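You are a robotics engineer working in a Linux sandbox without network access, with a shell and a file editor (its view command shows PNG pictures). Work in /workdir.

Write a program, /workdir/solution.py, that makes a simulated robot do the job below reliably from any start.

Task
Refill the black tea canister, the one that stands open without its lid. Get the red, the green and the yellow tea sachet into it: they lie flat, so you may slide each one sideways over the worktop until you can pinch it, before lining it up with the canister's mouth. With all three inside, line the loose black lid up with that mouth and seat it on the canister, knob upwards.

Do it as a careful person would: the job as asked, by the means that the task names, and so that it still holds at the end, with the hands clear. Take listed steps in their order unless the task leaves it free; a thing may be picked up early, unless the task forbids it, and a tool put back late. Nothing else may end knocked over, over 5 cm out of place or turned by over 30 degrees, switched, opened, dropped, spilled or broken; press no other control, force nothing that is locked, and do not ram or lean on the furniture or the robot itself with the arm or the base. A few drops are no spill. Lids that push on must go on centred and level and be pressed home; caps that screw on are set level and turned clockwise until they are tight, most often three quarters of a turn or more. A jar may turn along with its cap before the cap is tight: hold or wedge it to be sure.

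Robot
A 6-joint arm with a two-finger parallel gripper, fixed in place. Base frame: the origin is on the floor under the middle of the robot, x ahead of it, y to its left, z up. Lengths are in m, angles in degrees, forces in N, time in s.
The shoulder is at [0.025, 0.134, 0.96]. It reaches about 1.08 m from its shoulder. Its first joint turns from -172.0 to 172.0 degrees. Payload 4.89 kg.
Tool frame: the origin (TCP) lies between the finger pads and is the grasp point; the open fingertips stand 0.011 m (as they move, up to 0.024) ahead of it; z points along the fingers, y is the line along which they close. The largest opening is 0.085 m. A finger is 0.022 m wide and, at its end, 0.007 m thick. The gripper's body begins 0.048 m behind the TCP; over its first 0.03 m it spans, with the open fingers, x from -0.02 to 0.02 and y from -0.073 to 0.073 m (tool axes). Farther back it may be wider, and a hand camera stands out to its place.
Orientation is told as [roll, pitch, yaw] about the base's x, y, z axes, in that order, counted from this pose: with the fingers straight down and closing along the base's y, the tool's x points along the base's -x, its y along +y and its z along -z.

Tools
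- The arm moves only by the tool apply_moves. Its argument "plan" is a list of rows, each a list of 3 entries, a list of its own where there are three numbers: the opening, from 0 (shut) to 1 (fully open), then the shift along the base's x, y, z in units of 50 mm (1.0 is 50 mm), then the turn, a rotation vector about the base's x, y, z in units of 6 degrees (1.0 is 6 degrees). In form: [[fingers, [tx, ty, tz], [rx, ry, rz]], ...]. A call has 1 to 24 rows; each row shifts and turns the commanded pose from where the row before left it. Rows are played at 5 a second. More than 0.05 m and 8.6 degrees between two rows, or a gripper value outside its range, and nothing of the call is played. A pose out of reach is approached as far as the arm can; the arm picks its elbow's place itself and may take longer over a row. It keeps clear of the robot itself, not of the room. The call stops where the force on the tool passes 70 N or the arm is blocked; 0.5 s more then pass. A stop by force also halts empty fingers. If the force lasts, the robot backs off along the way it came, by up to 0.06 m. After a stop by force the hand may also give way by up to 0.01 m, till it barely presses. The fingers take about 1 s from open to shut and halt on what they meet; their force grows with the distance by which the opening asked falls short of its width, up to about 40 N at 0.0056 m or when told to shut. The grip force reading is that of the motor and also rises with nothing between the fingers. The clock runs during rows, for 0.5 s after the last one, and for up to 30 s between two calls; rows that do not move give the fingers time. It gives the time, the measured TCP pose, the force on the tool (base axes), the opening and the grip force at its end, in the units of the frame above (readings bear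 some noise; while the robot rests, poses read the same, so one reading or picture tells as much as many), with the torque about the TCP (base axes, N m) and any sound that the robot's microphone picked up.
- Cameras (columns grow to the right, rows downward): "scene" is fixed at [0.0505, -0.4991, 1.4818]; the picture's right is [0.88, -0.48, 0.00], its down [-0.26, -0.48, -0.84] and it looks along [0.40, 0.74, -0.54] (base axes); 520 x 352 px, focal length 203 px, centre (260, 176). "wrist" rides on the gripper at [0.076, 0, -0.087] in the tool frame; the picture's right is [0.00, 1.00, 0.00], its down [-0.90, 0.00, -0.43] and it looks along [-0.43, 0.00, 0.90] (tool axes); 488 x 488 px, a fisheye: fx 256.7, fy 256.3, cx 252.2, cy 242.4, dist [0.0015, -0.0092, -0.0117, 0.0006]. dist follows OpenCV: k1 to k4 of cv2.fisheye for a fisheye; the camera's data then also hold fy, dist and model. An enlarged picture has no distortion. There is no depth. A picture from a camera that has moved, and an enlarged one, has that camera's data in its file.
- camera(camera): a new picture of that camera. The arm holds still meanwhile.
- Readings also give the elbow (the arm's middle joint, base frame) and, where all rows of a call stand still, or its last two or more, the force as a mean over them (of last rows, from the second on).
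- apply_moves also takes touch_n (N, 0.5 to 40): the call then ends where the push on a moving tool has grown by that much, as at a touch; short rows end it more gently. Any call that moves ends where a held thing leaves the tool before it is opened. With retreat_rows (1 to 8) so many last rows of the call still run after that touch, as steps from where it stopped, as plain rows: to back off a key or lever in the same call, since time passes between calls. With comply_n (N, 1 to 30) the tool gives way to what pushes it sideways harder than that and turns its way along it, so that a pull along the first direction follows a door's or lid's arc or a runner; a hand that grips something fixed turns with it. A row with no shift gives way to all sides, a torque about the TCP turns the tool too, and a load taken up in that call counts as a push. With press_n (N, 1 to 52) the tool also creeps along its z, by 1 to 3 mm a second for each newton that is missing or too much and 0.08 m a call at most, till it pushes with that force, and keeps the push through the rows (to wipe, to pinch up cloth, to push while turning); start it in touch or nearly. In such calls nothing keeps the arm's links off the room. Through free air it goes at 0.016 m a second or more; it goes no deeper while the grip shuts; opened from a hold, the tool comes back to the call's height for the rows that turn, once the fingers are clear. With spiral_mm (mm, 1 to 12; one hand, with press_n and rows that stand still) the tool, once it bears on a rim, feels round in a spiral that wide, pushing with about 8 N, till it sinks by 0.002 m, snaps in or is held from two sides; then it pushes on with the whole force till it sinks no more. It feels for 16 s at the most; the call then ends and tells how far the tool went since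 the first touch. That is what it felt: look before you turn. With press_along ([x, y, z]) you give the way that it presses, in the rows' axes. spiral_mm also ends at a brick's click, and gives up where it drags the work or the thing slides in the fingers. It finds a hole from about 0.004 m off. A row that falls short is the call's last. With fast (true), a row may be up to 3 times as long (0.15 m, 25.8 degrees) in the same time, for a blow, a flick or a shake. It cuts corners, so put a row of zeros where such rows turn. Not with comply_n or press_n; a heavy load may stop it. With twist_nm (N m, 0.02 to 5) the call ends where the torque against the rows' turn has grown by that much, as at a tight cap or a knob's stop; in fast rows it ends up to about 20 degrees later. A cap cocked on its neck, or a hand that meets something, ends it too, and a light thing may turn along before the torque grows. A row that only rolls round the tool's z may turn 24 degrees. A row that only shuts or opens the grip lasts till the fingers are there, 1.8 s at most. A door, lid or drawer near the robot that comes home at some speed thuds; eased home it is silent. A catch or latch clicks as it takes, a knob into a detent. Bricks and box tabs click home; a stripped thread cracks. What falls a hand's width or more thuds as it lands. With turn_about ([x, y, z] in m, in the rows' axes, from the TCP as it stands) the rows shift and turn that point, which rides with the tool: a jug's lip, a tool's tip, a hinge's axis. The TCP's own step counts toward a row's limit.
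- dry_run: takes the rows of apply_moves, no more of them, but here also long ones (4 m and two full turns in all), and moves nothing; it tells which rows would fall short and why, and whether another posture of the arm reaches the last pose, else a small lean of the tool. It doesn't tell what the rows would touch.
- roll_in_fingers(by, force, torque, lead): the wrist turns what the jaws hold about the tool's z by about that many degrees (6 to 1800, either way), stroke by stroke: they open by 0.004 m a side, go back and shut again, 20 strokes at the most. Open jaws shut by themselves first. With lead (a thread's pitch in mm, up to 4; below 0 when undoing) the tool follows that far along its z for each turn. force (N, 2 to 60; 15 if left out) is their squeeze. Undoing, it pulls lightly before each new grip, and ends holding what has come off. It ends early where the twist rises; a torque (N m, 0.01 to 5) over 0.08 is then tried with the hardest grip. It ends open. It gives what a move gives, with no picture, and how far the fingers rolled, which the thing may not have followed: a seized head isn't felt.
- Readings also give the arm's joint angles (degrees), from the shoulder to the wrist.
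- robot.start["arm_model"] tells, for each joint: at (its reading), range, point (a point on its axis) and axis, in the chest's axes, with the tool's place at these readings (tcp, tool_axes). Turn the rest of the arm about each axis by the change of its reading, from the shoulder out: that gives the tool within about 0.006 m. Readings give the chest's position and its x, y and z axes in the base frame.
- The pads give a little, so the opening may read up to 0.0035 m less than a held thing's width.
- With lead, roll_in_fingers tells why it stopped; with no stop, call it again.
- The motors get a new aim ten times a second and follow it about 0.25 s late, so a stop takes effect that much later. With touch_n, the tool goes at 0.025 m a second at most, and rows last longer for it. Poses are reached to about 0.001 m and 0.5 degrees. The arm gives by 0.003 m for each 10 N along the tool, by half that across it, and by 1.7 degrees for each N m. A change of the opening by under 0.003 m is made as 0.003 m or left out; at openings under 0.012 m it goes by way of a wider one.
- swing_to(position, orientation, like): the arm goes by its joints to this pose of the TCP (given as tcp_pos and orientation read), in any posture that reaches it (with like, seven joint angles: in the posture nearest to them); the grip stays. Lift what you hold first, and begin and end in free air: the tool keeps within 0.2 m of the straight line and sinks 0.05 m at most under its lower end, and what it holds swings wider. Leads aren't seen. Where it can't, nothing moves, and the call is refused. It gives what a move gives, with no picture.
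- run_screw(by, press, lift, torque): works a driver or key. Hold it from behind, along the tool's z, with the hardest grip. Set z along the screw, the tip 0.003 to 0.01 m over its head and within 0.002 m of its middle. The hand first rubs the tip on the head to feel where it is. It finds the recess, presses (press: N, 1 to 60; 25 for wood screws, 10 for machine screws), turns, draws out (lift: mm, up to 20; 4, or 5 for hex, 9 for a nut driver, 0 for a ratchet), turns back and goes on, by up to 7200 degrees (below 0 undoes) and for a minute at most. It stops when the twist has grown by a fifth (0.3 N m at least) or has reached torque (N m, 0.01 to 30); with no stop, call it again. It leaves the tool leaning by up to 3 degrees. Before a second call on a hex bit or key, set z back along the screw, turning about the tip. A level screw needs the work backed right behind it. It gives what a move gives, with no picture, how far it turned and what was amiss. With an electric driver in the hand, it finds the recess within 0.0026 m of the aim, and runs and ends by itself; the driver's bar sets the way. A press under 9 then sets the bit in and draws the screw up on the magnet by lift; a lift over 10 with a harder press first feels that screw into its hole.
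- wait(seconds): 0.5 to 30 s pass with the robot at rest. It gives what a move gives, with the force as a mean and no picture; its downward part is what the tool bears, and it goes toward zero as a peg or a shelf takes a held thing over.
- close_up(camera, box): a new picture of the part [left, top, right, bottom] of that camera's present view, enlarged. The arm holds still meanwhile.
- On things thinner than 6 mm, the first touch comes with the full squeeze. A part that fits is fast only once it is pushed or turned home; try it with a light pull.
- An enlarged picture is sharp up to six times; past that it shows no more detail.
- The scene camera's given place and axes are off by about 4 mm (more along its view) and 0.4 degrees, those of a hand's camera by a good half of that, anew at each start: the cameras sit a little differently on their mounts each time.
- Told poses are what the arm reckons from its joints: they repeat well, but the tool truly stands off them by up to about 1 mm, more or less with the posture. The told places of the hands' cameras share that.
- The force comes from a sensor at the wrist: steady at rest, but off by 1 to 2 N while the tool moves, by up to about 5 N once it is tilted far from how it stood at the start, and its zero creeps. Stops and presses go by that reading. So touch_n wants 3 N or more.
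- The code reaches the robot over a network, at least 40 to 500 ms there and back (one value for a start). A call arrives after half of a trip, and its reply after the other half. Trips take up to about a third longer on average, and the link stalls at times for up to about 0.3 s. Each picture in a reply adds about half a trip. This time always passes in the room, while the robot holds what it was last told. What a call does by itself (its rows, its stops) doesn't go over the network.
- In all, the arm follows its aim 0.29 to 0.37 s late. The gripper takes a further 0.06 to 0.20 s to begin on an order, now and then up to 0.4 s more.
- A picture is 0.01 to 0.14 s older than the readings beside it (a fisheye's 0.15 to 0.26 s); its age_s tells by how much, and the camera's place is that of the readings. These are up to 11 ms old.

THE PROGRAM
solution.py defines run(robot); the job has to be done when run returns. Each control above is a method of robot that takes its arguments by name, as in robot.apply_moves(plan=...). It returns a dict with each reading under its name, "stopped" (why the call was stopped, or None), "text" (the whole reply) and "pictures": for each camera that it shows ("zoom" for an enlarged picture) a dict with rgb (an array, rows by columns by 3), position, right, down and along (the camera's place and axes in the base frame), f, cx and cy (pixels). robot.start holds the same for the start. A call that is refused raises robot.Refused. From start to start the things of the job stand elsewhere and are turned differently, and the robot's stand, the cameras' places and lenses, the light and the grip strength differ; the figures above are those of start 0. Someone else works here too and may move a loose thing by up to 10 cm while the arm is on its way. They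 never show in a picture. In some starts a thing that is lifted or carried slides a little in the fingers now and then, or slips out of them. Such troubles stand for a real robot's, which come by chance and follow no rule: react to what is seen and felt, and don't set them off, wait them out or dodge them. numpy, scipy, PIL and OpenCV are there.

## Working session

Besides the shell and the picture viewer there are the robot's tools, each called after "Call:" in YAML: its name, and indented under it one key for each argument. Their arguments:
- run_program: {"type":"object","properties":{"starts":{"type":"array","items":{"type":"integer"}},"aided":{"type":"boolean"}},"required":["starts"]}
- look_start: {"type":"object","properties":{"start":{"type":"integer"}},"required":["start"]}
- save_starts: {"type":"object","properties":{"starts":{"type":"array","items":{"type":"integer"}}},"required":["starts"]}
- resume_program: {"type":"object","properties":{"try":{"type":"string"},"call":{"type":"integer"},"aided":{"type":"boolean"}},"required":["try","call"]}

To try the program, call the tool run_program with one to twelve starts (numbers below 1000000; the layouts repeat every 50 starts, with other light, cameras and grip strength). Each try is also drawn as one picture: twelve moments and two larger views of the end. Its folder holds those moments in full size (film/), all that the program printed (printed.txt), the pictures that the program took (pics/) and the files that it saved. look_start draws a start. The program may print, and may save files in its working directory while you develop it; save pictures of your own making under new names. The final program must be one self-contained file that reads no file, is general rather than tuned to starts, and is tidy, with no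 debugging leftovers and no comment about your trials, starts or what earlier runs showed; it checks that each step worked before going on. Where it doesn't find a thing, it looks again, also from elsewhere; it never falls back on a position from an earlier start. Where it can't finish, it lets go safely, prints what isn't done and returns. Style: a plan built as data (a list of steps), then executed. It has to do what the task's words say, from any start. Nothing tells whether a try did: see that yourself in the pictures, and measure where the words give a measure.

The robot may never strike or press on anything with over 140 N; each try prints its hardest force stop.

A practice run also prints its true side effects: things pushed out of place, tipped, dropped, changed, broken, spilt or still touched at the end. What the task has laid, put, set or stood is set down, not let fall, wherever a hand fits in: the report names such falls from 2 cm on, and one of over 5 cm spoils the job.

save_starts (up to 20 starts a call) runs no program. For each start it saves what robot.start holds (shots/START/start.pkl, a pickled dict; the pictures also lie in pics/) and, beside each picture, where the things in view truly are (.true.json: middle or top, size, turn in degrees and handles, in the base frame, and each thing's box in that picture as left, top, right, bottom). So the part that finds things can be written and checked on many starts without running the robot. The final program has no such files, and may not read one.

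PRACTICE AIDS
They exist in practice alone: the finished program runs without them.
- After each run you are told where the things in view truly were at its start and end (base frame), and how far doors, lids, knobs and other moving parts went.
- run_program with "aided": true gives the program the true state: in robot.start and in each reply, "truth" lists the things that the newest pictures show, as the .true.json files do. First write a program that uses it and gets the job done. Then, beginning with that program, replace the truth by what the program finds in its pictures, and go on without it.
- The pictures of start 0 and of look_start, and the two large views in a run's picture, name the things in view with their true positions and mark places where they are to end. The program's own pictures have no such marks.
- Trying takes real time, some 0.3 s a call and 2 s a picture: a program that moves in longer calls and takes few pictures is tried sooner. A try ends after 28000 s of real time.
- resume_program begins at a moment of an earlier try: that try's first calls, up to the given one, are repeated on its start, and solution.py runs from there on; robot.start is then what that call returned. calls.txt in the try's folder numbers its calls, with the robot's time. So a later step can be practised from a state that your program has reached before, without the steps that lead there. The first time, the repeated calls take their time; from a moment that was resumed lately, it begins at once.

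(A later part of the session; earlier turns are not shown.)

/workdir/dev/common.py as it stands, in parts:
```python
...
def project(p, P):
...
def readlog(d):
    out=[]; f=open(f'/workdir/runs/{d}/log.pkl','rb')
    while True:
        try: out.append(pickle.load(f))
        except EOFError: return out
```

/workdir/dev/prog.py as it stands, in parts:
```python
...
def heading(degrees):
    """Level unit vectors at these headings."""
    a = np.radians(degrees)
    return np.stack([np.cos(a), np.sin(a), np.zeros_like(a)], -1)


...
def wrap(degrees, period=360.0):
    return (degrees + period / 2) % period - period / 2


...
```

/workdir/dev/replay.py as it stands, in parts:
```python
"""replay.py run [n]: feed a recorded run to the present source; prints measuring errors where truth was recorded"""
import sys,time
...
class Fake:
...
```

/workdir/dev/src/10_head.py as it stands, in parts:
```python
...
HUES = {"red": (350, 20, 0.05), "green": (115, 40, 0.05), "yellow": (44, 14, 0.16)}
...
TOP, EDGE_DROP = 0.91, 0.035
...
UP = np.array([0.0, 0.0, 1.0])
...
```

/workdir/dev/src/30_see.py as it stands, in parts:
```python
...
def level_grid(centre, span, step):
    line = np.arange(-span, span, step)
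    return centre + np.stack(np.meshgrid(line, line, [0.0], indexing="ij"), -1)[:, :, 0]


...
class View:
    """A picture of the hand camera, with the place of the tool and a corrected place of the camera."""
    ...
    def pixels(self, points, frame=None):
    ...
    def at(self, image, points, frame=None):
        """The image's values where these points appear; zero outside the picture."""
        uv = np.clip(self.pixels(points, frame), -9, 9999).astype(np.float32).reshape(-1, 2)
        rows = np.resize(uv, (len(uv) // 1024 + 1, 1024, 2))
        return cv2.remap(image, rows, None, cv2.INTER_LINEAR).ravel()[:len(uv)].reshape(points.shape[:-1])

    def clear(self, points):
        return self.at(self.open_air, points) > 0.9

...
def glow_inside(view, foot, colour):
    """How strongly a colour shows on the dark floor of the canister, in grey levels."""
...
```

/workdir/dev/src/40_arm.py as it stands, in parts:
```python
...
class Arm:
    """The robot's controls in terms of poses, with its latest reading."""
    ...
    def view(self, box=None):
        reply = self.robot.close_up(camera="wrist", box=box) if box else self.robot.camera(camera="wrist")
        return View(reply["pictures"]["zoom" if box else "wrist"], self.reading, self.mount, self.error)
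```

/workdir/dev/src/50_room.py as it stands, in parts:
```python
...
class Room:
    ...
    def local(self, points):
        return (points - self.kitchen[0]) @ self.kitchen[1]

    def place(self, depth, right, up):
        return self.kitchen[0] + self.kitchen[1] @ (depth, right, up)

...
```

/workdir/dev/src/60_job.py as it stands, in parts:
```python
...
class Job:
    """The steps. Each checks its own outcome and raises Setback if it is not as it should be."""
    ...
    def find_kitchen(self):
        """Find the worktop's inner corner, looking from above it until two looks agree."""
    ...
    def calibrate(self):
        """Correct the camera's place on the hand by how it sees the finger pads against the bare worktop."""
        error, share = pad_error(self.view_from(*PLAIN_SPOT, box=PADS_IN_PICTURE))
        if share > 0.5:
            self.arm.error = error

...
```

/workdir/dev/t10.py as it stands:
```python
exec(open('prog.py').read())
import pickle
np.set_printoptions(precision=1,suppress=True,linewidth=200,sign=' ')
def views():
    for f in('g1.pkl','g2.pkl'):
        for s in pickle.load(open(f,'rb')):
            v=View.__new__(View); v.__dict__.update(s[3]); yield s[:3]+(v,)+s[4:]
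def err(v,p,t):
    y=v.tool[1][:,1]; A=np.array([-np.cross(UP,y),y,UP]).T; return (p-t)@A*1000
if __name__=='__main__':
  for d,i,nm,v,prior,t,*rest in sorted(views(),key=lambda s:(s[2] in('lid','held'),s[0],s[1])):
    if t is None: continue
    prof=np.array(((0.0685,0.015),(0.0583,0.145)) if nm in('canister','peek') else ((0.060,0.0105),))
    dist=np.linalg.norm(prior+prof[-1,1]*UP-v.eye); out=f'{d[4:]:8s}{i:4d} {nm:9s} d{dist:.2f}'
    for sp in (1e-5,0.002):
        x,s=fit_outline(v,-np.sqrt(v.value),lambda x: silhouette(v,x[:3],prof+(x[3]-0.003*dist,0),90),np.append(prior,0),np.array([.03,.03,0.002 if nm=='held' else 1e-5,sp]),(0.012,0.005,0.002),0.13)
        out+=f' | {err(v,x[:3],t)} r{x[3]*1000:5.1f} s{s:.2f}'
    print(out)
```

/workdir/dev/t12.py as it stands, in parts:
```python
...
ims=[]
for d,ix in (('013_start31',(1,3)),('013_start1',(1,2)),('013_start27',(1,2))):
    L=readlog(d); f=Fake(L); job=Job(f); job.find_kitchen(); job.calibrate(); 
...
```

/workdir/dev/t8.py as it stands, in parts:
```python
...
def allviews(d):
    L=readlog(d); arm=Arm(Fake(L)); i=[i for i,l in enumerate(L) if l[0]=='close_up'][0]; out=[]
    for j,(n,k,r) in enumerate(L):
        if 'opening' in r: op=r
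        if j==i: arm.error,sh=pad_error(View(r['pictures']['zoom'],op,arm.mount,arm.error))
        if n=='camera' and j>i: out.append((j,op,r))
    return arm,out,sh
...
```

View /workdir/dev/a.png

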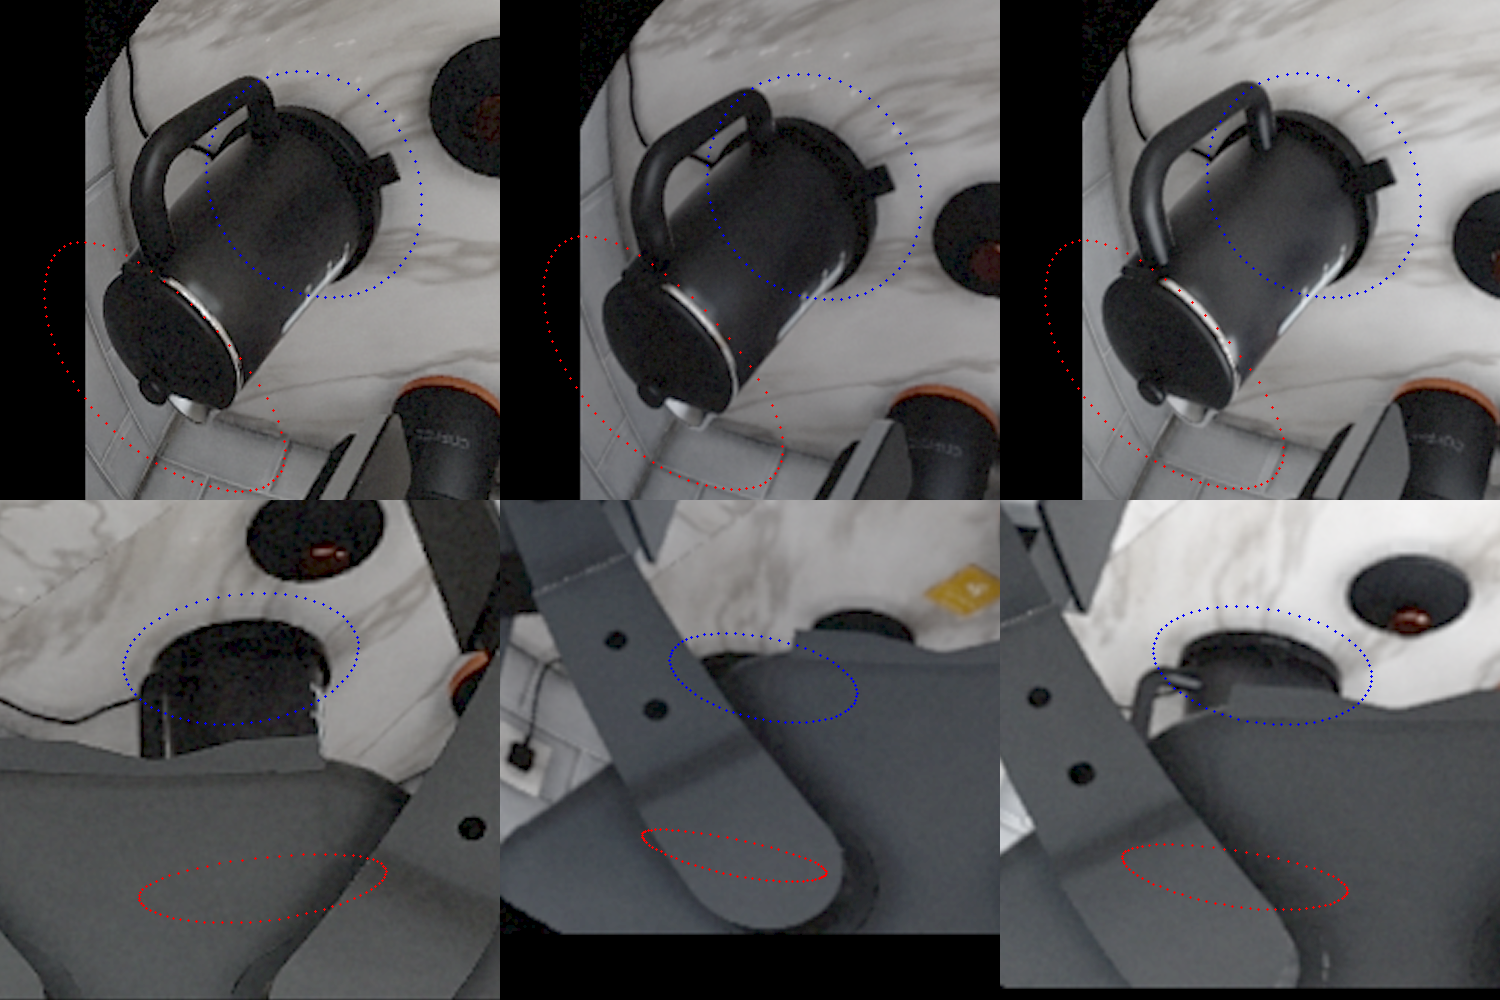

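```bash
cd /workdir/dev; cat > t13.py <<'EOF'
exec(open('replay.py').read().split('if __na'+'me')[0])
d='013_start31'
L=readlog(d); f=Fake(L); job=Job(f); job.find_kitchen(); job.calibrate(); r=job.room; arm=job.arm
foot=r.place(0.215,0.345,TOP); V=[]
for j,(n,k,x) in enumerate(L):
    if 'opening' in x: op=x
    if n=='camera':
        v=View(x['pictures']['wrist'],op,arm.mount,arm.error)
        if v.clear(np.array([foot+h*UP for h in (0,0.1,0.2)])).all(): V.append((j,v)); 
seen=[];W=[]
for j,v in V:
    if all(np.linalg.norm(v.eye-e)>0.05 for e in seen): seen.append(v.eye); W.append((j,v)); print(j,r.local(v.eye)*1000)
import pickle; pickle.dump((r.kitchen,[(j,v.__dict__) for j,v in W]),open('k.pkl','wb'))
ims=[]
for j,v in W[:9]:
    uv=v.pixels(foot+0.1*UP); S=1.8; M=np.array([[S,0,250-S*uv[0]],[0,S,250-S*uv[1]]]); im=cv2.warpAffine(v.data['rgb'][...,::-1],M,(500,500),flags=cv2.INTER_CUBIC); im=(255*(im/255.)**0.5).astype(np.uint8).copy()
    cv2.putText(im,f'{j}',(3,14),0,0.5,(0,255,255),1)
    for rad,h in ((0.085,0.02),(0.062,0.21)):
        for p in v.pixels(foot+rad*heading(np.arange(0,360,5.))+h*UP)@M[:,:2].T+M[:,2]: cv2.circle(im,tuple(np.round(p).astype(int)),1,(0,0,255) if h>.1 else (255,0,0),-1)
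    ims.append(im)
while len(ims)%3: ims.append(ims[0]*0)
cv2.imwrite('a.png',np.vstack([np.hstack(ims[i:i+3]) for i in range(0,len(ims),3)]))
EOF
rm -f a.png; python3 t13.py
```

```text
6 [   1.   140.9 1298.4]
```

View /workdir/dev/a.png

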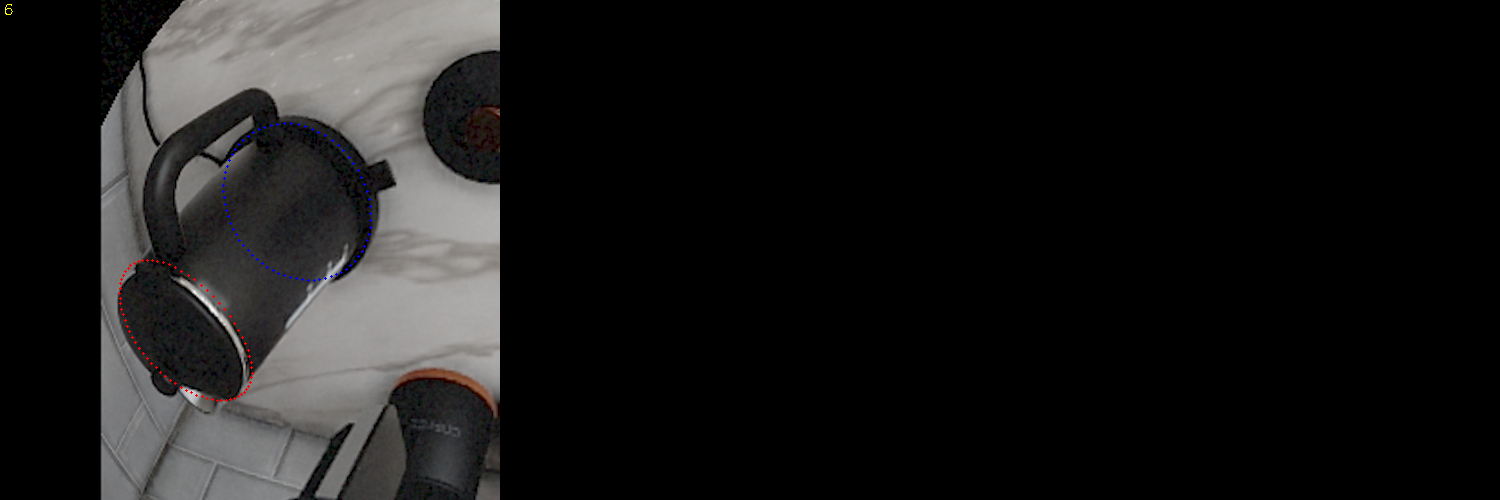

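```bash
cd /workdir/dev; cat > t13.py <<'EOF'
exec(open('replay.py').read().split('if __na'+'me')[0])
from common import project
d='013_start31'
L=readlog(d); f=Fake(L); job=Job(f); job.find_kitchen(); job.calibrate(); r=job.room; arm=job.arm
foot=r.place(0.215,0.345,TOP); V=[]
for j,(n,k,x) in enumerate(L):
    if 'opening' in x: op=x
    if n=='camera':
        v=View(x['pictures']['wrist'],op,arm.mount,arm.error)
        c=v.clear(np.array([foot+h*UP+0.06*heading(a) for h in (0,0.1,0.2) for a in range(0,360,60)])).mean()
        if c>0.3: V.append((j,v,c))
seen=[];W=[]
for j,v,c in sorted(V,key=lambda x:-x[2]):
    if all(np.linalg.norm(v.eye-e)>0.05 for e in seen): seen.append(v.eye); W.append((j,v.pixels,v.data['rgb'],1.6)); print(j,r.local(v.eye)*1000,c)
p=L[0][2]['pictures']['scene']; W=W[:5]+[(0,lambda P: project(p,P),p['rgb'],5)]
A=r.kitchen[1]
cones=eval(sys.argv[1])
ims=[]
for j,px,rgb,S in W:
    uv=px(foot+0.1*UP); M=np.array([[S,0,250-S*uv[0]],[0,S,250-S*uv[1]]]); im=cv2.warpAffine(rgb[...,::-1],M,(500,500),flags=cv2.INTER_CUBIC); im=(255*(im/255.)**0.5).astype(np.uint8).copy()
    cv2.putText(im,f'{j}',(3,14),0,0.5,(0,255,255),1)
    for (a,b,h),col in zip(cones,((0,0,255),(0,255,0),(255,0,0),(0,255,255))):
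        off=a[:2]; 
        for rad,z in ((b[0],0),(b[1],h),((b[0]+b[1])/2,h/2)):
            for q in px(foot+A@(*a,0)+rad*heading(np.arange(0,360,8.))+z*UP)@M[:,:2].T+M[:,2]: cv2.circle(im,tuple(np.round(q).astype(int)),1,col,-1)
    ims.append(im)
while len(ims)%3: ims.append(ims[0]*0)
cv2.imwrite('a.png',np.vstack([np.hstack(ims[i:i+3]) for i in range(0,len(ims),3)]))
EOF
rm -f a.png; python3 t13.py "[((0,0),(0.098,0.075),0.245),((-0.11,0),(0.04,0.04),0.225),((-0.03,-0.09),(0.035,0.035),0.05)]"
```

```text
6 [   1.   140.9 1298.4] 1.0
8 [ 101.2  -80.  1299.7] 0.7777777777777778
128 [ 100.9  167.1 1234.3] 0.5555555555555556
110 [ 210.8  -65.8 1206.6] 0.4444444444444444
```

View /workdir/dev/a.png

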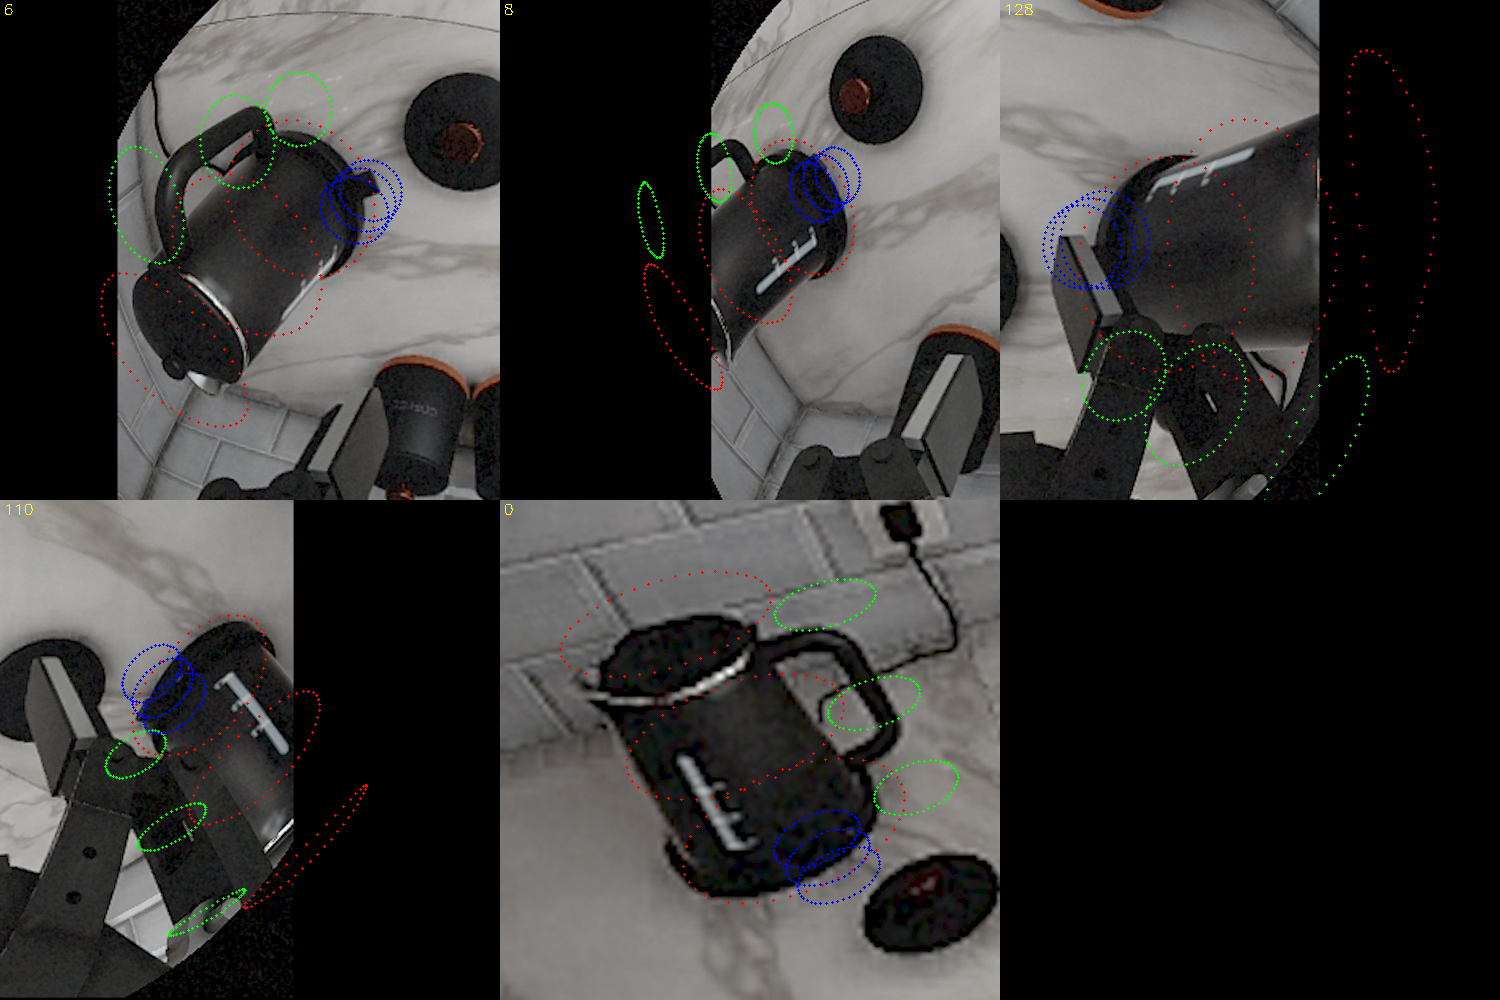

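```bash
cd /workdir/dev; cat > t14.py <<'EOF'
exec(open('t10.py').read().split('if __na'+'me')[0])
ims=[]
for d,i,nm,v,prior,t,*rest in sorted(views(),key=lambda s:(s[0],s[1])):
    if nm!='peek': continue
    g=level_grid(prior+0.012*UP,0.075,0.00075)
    im=np.stack([v.at(cv2.GaussianBlur(v.data['rgb'][...,k].astype(np.float32),(0,0),2.5),g) for k in (2,1,0)],-1)
    inner=np.linalg.norm((g-prior)[...,:2],axis=-1)<0.06
    top=np.percentile(im[inner].max(-1),99.5); im=np.clip(im/top*240,0,255).astype(np.uint8).copy()
    cv2.putText(im,f'{d[9:]}:{i} {top:.0f} {len(rest[1])}',(3,14),0,0.5,(0,0,255),1); ims.append(im)
    print(d,i,rest,[round(float(glow_inside(v,prior,c)),1) for c in HUES])
while len(ims)%6: ims.append(ims[0]*0)
cv2.imwrite('a.png',np.vstack([np.hstack(ims[i:i+6]) for i in range(0,len(ims),6)]))
EOF
rm -f a.png; python3 t14.py
```

```text
013_start1 43 [['red'], set()] [4.0, 0.1, 1.1]
013_start1 62 [['red', 'green'], {'red'}] [0.4, 3.0, 0.3]
013_start1 80 [['red', 'green', 'yellow'], {'green', 'red'}] [2.8, 0.2, 10.4]
013_start10 28 [['red'], set()] [8.3, 0.2, 4.1]
013_start10 48 [['red', 'green'], {'red'}] [0.3, 2.6, 1.2]
013_start10 79 [['red', 'green', 'yellow'], {'green', 'red'}] [5.1, 3.0, 13.3]
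013_start13 46 [['red'], set()] [11.8, 0.2, 3.2]
013_start13 64 [['red', 'green'], {'red'}] [0.6, 13.3, 0.6]
013_start13 83 [['red', 'green', 'yellow'], {'green', 'red'}] [1.7, 0.6, 13.8]
013_start18 29 [['red'], set()] [16.0, 0.0, 6.3]
013_start18 47 [['red', 'green'], {'red'}] [5.6, 14.1, 6.8]
013_start18 78 [['red', 'green', 'yellow'], {'green', 'red'}] [5.4, 0.8, 16.1]
013_start27 34 [['red'], set()] [20.9, 0.8, 2.2]
013_start27 75 [['red', 'green'], {'red'}] [0.8, 18.1, 0.1]
013_start27 113 [['red', 'green', 'yellow'], {'green', 'red'}] [2.3, 0.1, 24.9]
013_start31 87 [['red'], set()] [2.0, 0.3, 2.0]
013_start31 108 [['red', 'green'], {'red'}] [1.1, 1.8, 1.0]
013_start31 126 [['red', 'green', 'yellow'], {'green', 'red'}] [2.4, 0.3, 6.6]
013_start32 28 [['red'], set()] [15.4, 0.5, 0.6]
013_start32 46 [['red', 'green'], {'red'}] [0.6, 12.9, 0.2]
013_start32 64 [['red', 'green', 'yellow'], {'green', 'red'}] [0.3, 0.2, 18.2]
```

View /workdir/dev/a.png

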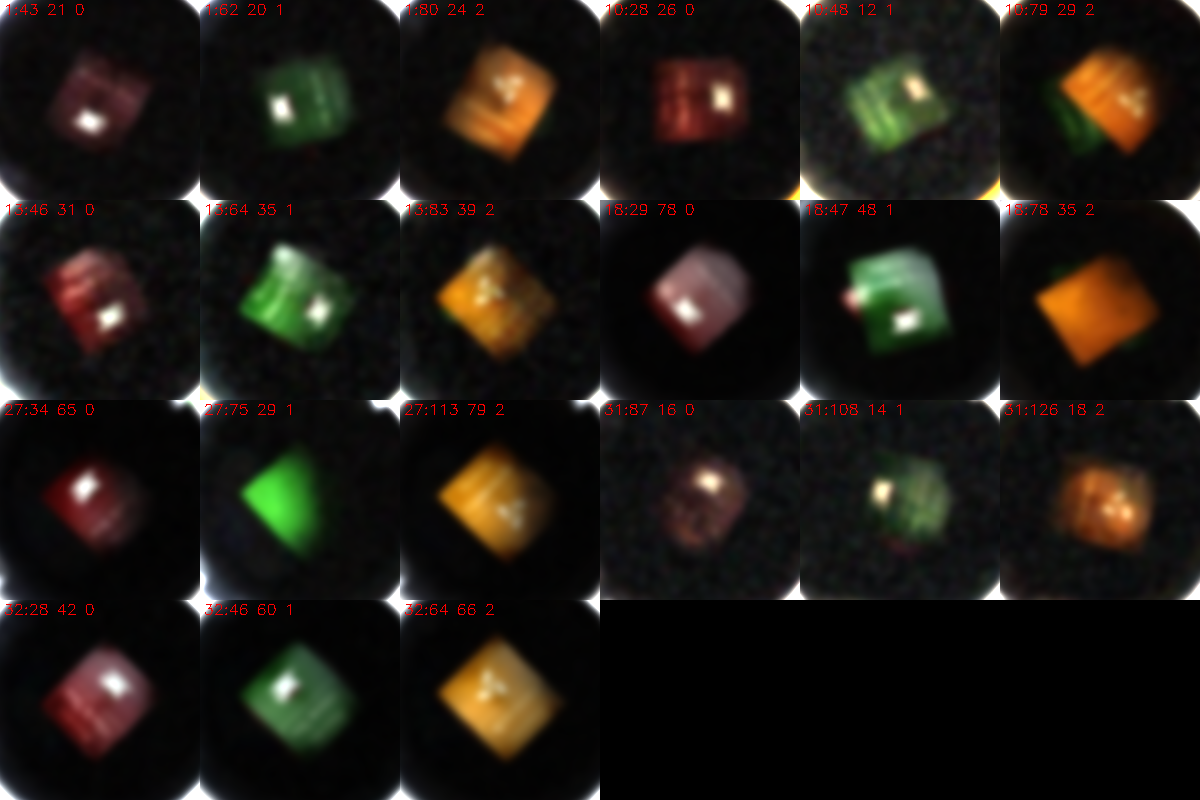

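```bash
cd /workdir/dev; cat > t15.py <<'EOF'
exec(open('replay.py').read().split('if __na'+'me')[0])
exec(open('t10.py').read().split('if __na'+'me')[0].split('\n',1)[1])
def topmost(view, foot):
    floor = level_grid(foot + 0.015 * UP, 0.06, 0.003).reshape(-1, 3)
    floor = floor[(np.linalg.norm((floor - foot)[:, :2], axis=1) < 0.055) & view.clear(floor)]
    image = cv2.GaussianBlur(view.data["rgb"].astype(np.float32), (0, 0), 2)
    rgb = np.stack([view.at(np.ascontiguousarray(image[..., k]), floor) for k in range(3)], -1)
    dim, bright = np.percentile(rgb.sum(1), (30, 75))
    glow = rgb[rgb.sum(1) >= bright].mean(0) - rgb[rgb.sum(1) <= dim].mean(0)
    hue = cv2.cvtColor(np.float32(glow)[None,None], cv2.COLOR_RGB2HSV)[0,0,0]
    return glow, np.ptp(glow), wrap(hue), len(floor)
for d,i,nm,v,prior,t,*rest in sorted(views(),key=lambda s:(len(s[6]) if s[2]=='peek' else 0,s[0])):
    if nm=='peek': print(d,i,rest[0][-1],'%s %.1f %.0f %d'%topmost(v,prior))
for d,ix in (('011_start0',(28,46,67)),('011_start2',(29,))):
    L=readlog(d); arm=Arm(Fake(L))
    for i in ix:
        v=View(L[i][2]['pictures']['wrist'],L[i-1][2],arm.mount,arm.error); f=np.array([t for t in L[i][2]['truth'] if t['name']=='tea canister'][0]['centre']); f[2]=TOP
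        print(d,i,'%s %.1f %.0f %d'%topmost(v,f))
for d in ['010_start%d'%k for k in (2,3,6,19,22,27,29,32)]:
    L=readlog(d); arm=Arm(Fake(L)); i=len(L)-2
    v=View(L[i][2]['pictures']['wrist'],L[i-1][2],arm.mount,arm.error); f=np.array([t for t in L[i][2]['truth'] if t['name']=='tea canister'][0]['centre']); f[2]=TOP
    print(d,'empty','%s %.1f %.0f %d'%topmost(v,f), (v.eye-f)*1000)
EOF
python3 t15.py
```

```text
013_start1 43 red [ 6.6  4.1  4.2] 2.6 -2 1049
013_start10 28 red [ 11.1   5.    3.9] 7.2 9 1049
013_start13 46 red [ 15.    8.1   7.4] 7.6 5 1049
013_start18 29 red [ 42.9  32.4  31.9] 11.0 2 1049
013_start27 34 red [ 25.1  13.2  13.4] 11.9 -1 1049
013_start31 87 red [ 4.9  3.1  2.7] 2.2 11 1049
013_start32 28 red [ 23.4  14.5  15.2] 9.0 -5 1049
013_start1 62 green [ 4.4  6.4  4.1] 2.3 112 1049
013_start10 48 green [ 4.3  5.5  2.7] 2.8 87 1049
013_start13 64 green [ 13.8  21.5  12. ] 9.6 109 1049
013_start18 47 green [ 24.   31.2  23.9] 7.3 119 1049
013_start27 75 green [  5.6  17.9   4.2] 13.7 114 1049
013_start31 108 green [ 4.1  4.8  2.9] 1.9 83 1049
013_start32 46 green [ 19.1  28.4  19. ] 9.4 120 1049
013_start1 80 yellow [ 18.8  11.    4.1] 14.6 28 1049
013_start10 79 yellow [ 22.6  11.8   2.6] 20.0 28 1049
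013_start13 83 yellow [ 27.4  18.1   4.9] 22.4 35 1049
013_start18 78 yellow [ 26.7  12.4   0.9] 25.8 27 1049
013_start27 113 yellow [ 58.5  40.2  11.1] 47.4 37 1049
013_start31 126 yellow [ 10.5   5.7   2.2] 8.3 25 1049
013_start32 64 yellow [ 50.5  37.2  15.1] 35.4 38 1049
011_start0 28 [ 10.4   6.8   6.3] 4.1 7 1049
011_start0 46 [  7.8  11.1   6.9] 4.2 107 1049
011_start0 67 [ 26.1  16.1   4.2] 21.9 32 1049
011_start2 29 [ 3.5  2.4  2.1] 1.4 13 1049
010_start2 empty [ 0.5  0.5  0.5] 0.0 78 1049 [  1.   -0.3 315.5]
010_start3 empty [ 1.   1.1  1.1] 0.1 -162 1049 [ -1.4  -0.5 316. ]
010_start6 empty [ 0.4  0.4  0.4] 0.0 -145 1049 [  2.2  -0.9 316.6]
010_start19 empty [ 1.3  1.7  2.2] 0.9 -148 1049 [  0.   -0.3 316.7]
010_start22 empty [ 0.4  0.5  0.5] 0.0 -154 1049 [  0.8  -1.4 316.5]
010_start27 empty [ 1.3  1.7  2. ] 0.7 -150 1049 [  0.   -0.8 316.4]
010_start29 empty [ 0.9  1.2  1.2] 0.3 -166 1049 [ -1.3 -10.8 309.3]
010_start32 empty [ 0.8  1.   1.1] 0.2 -162 1049 [  0.9  -0.1 316.9]
```

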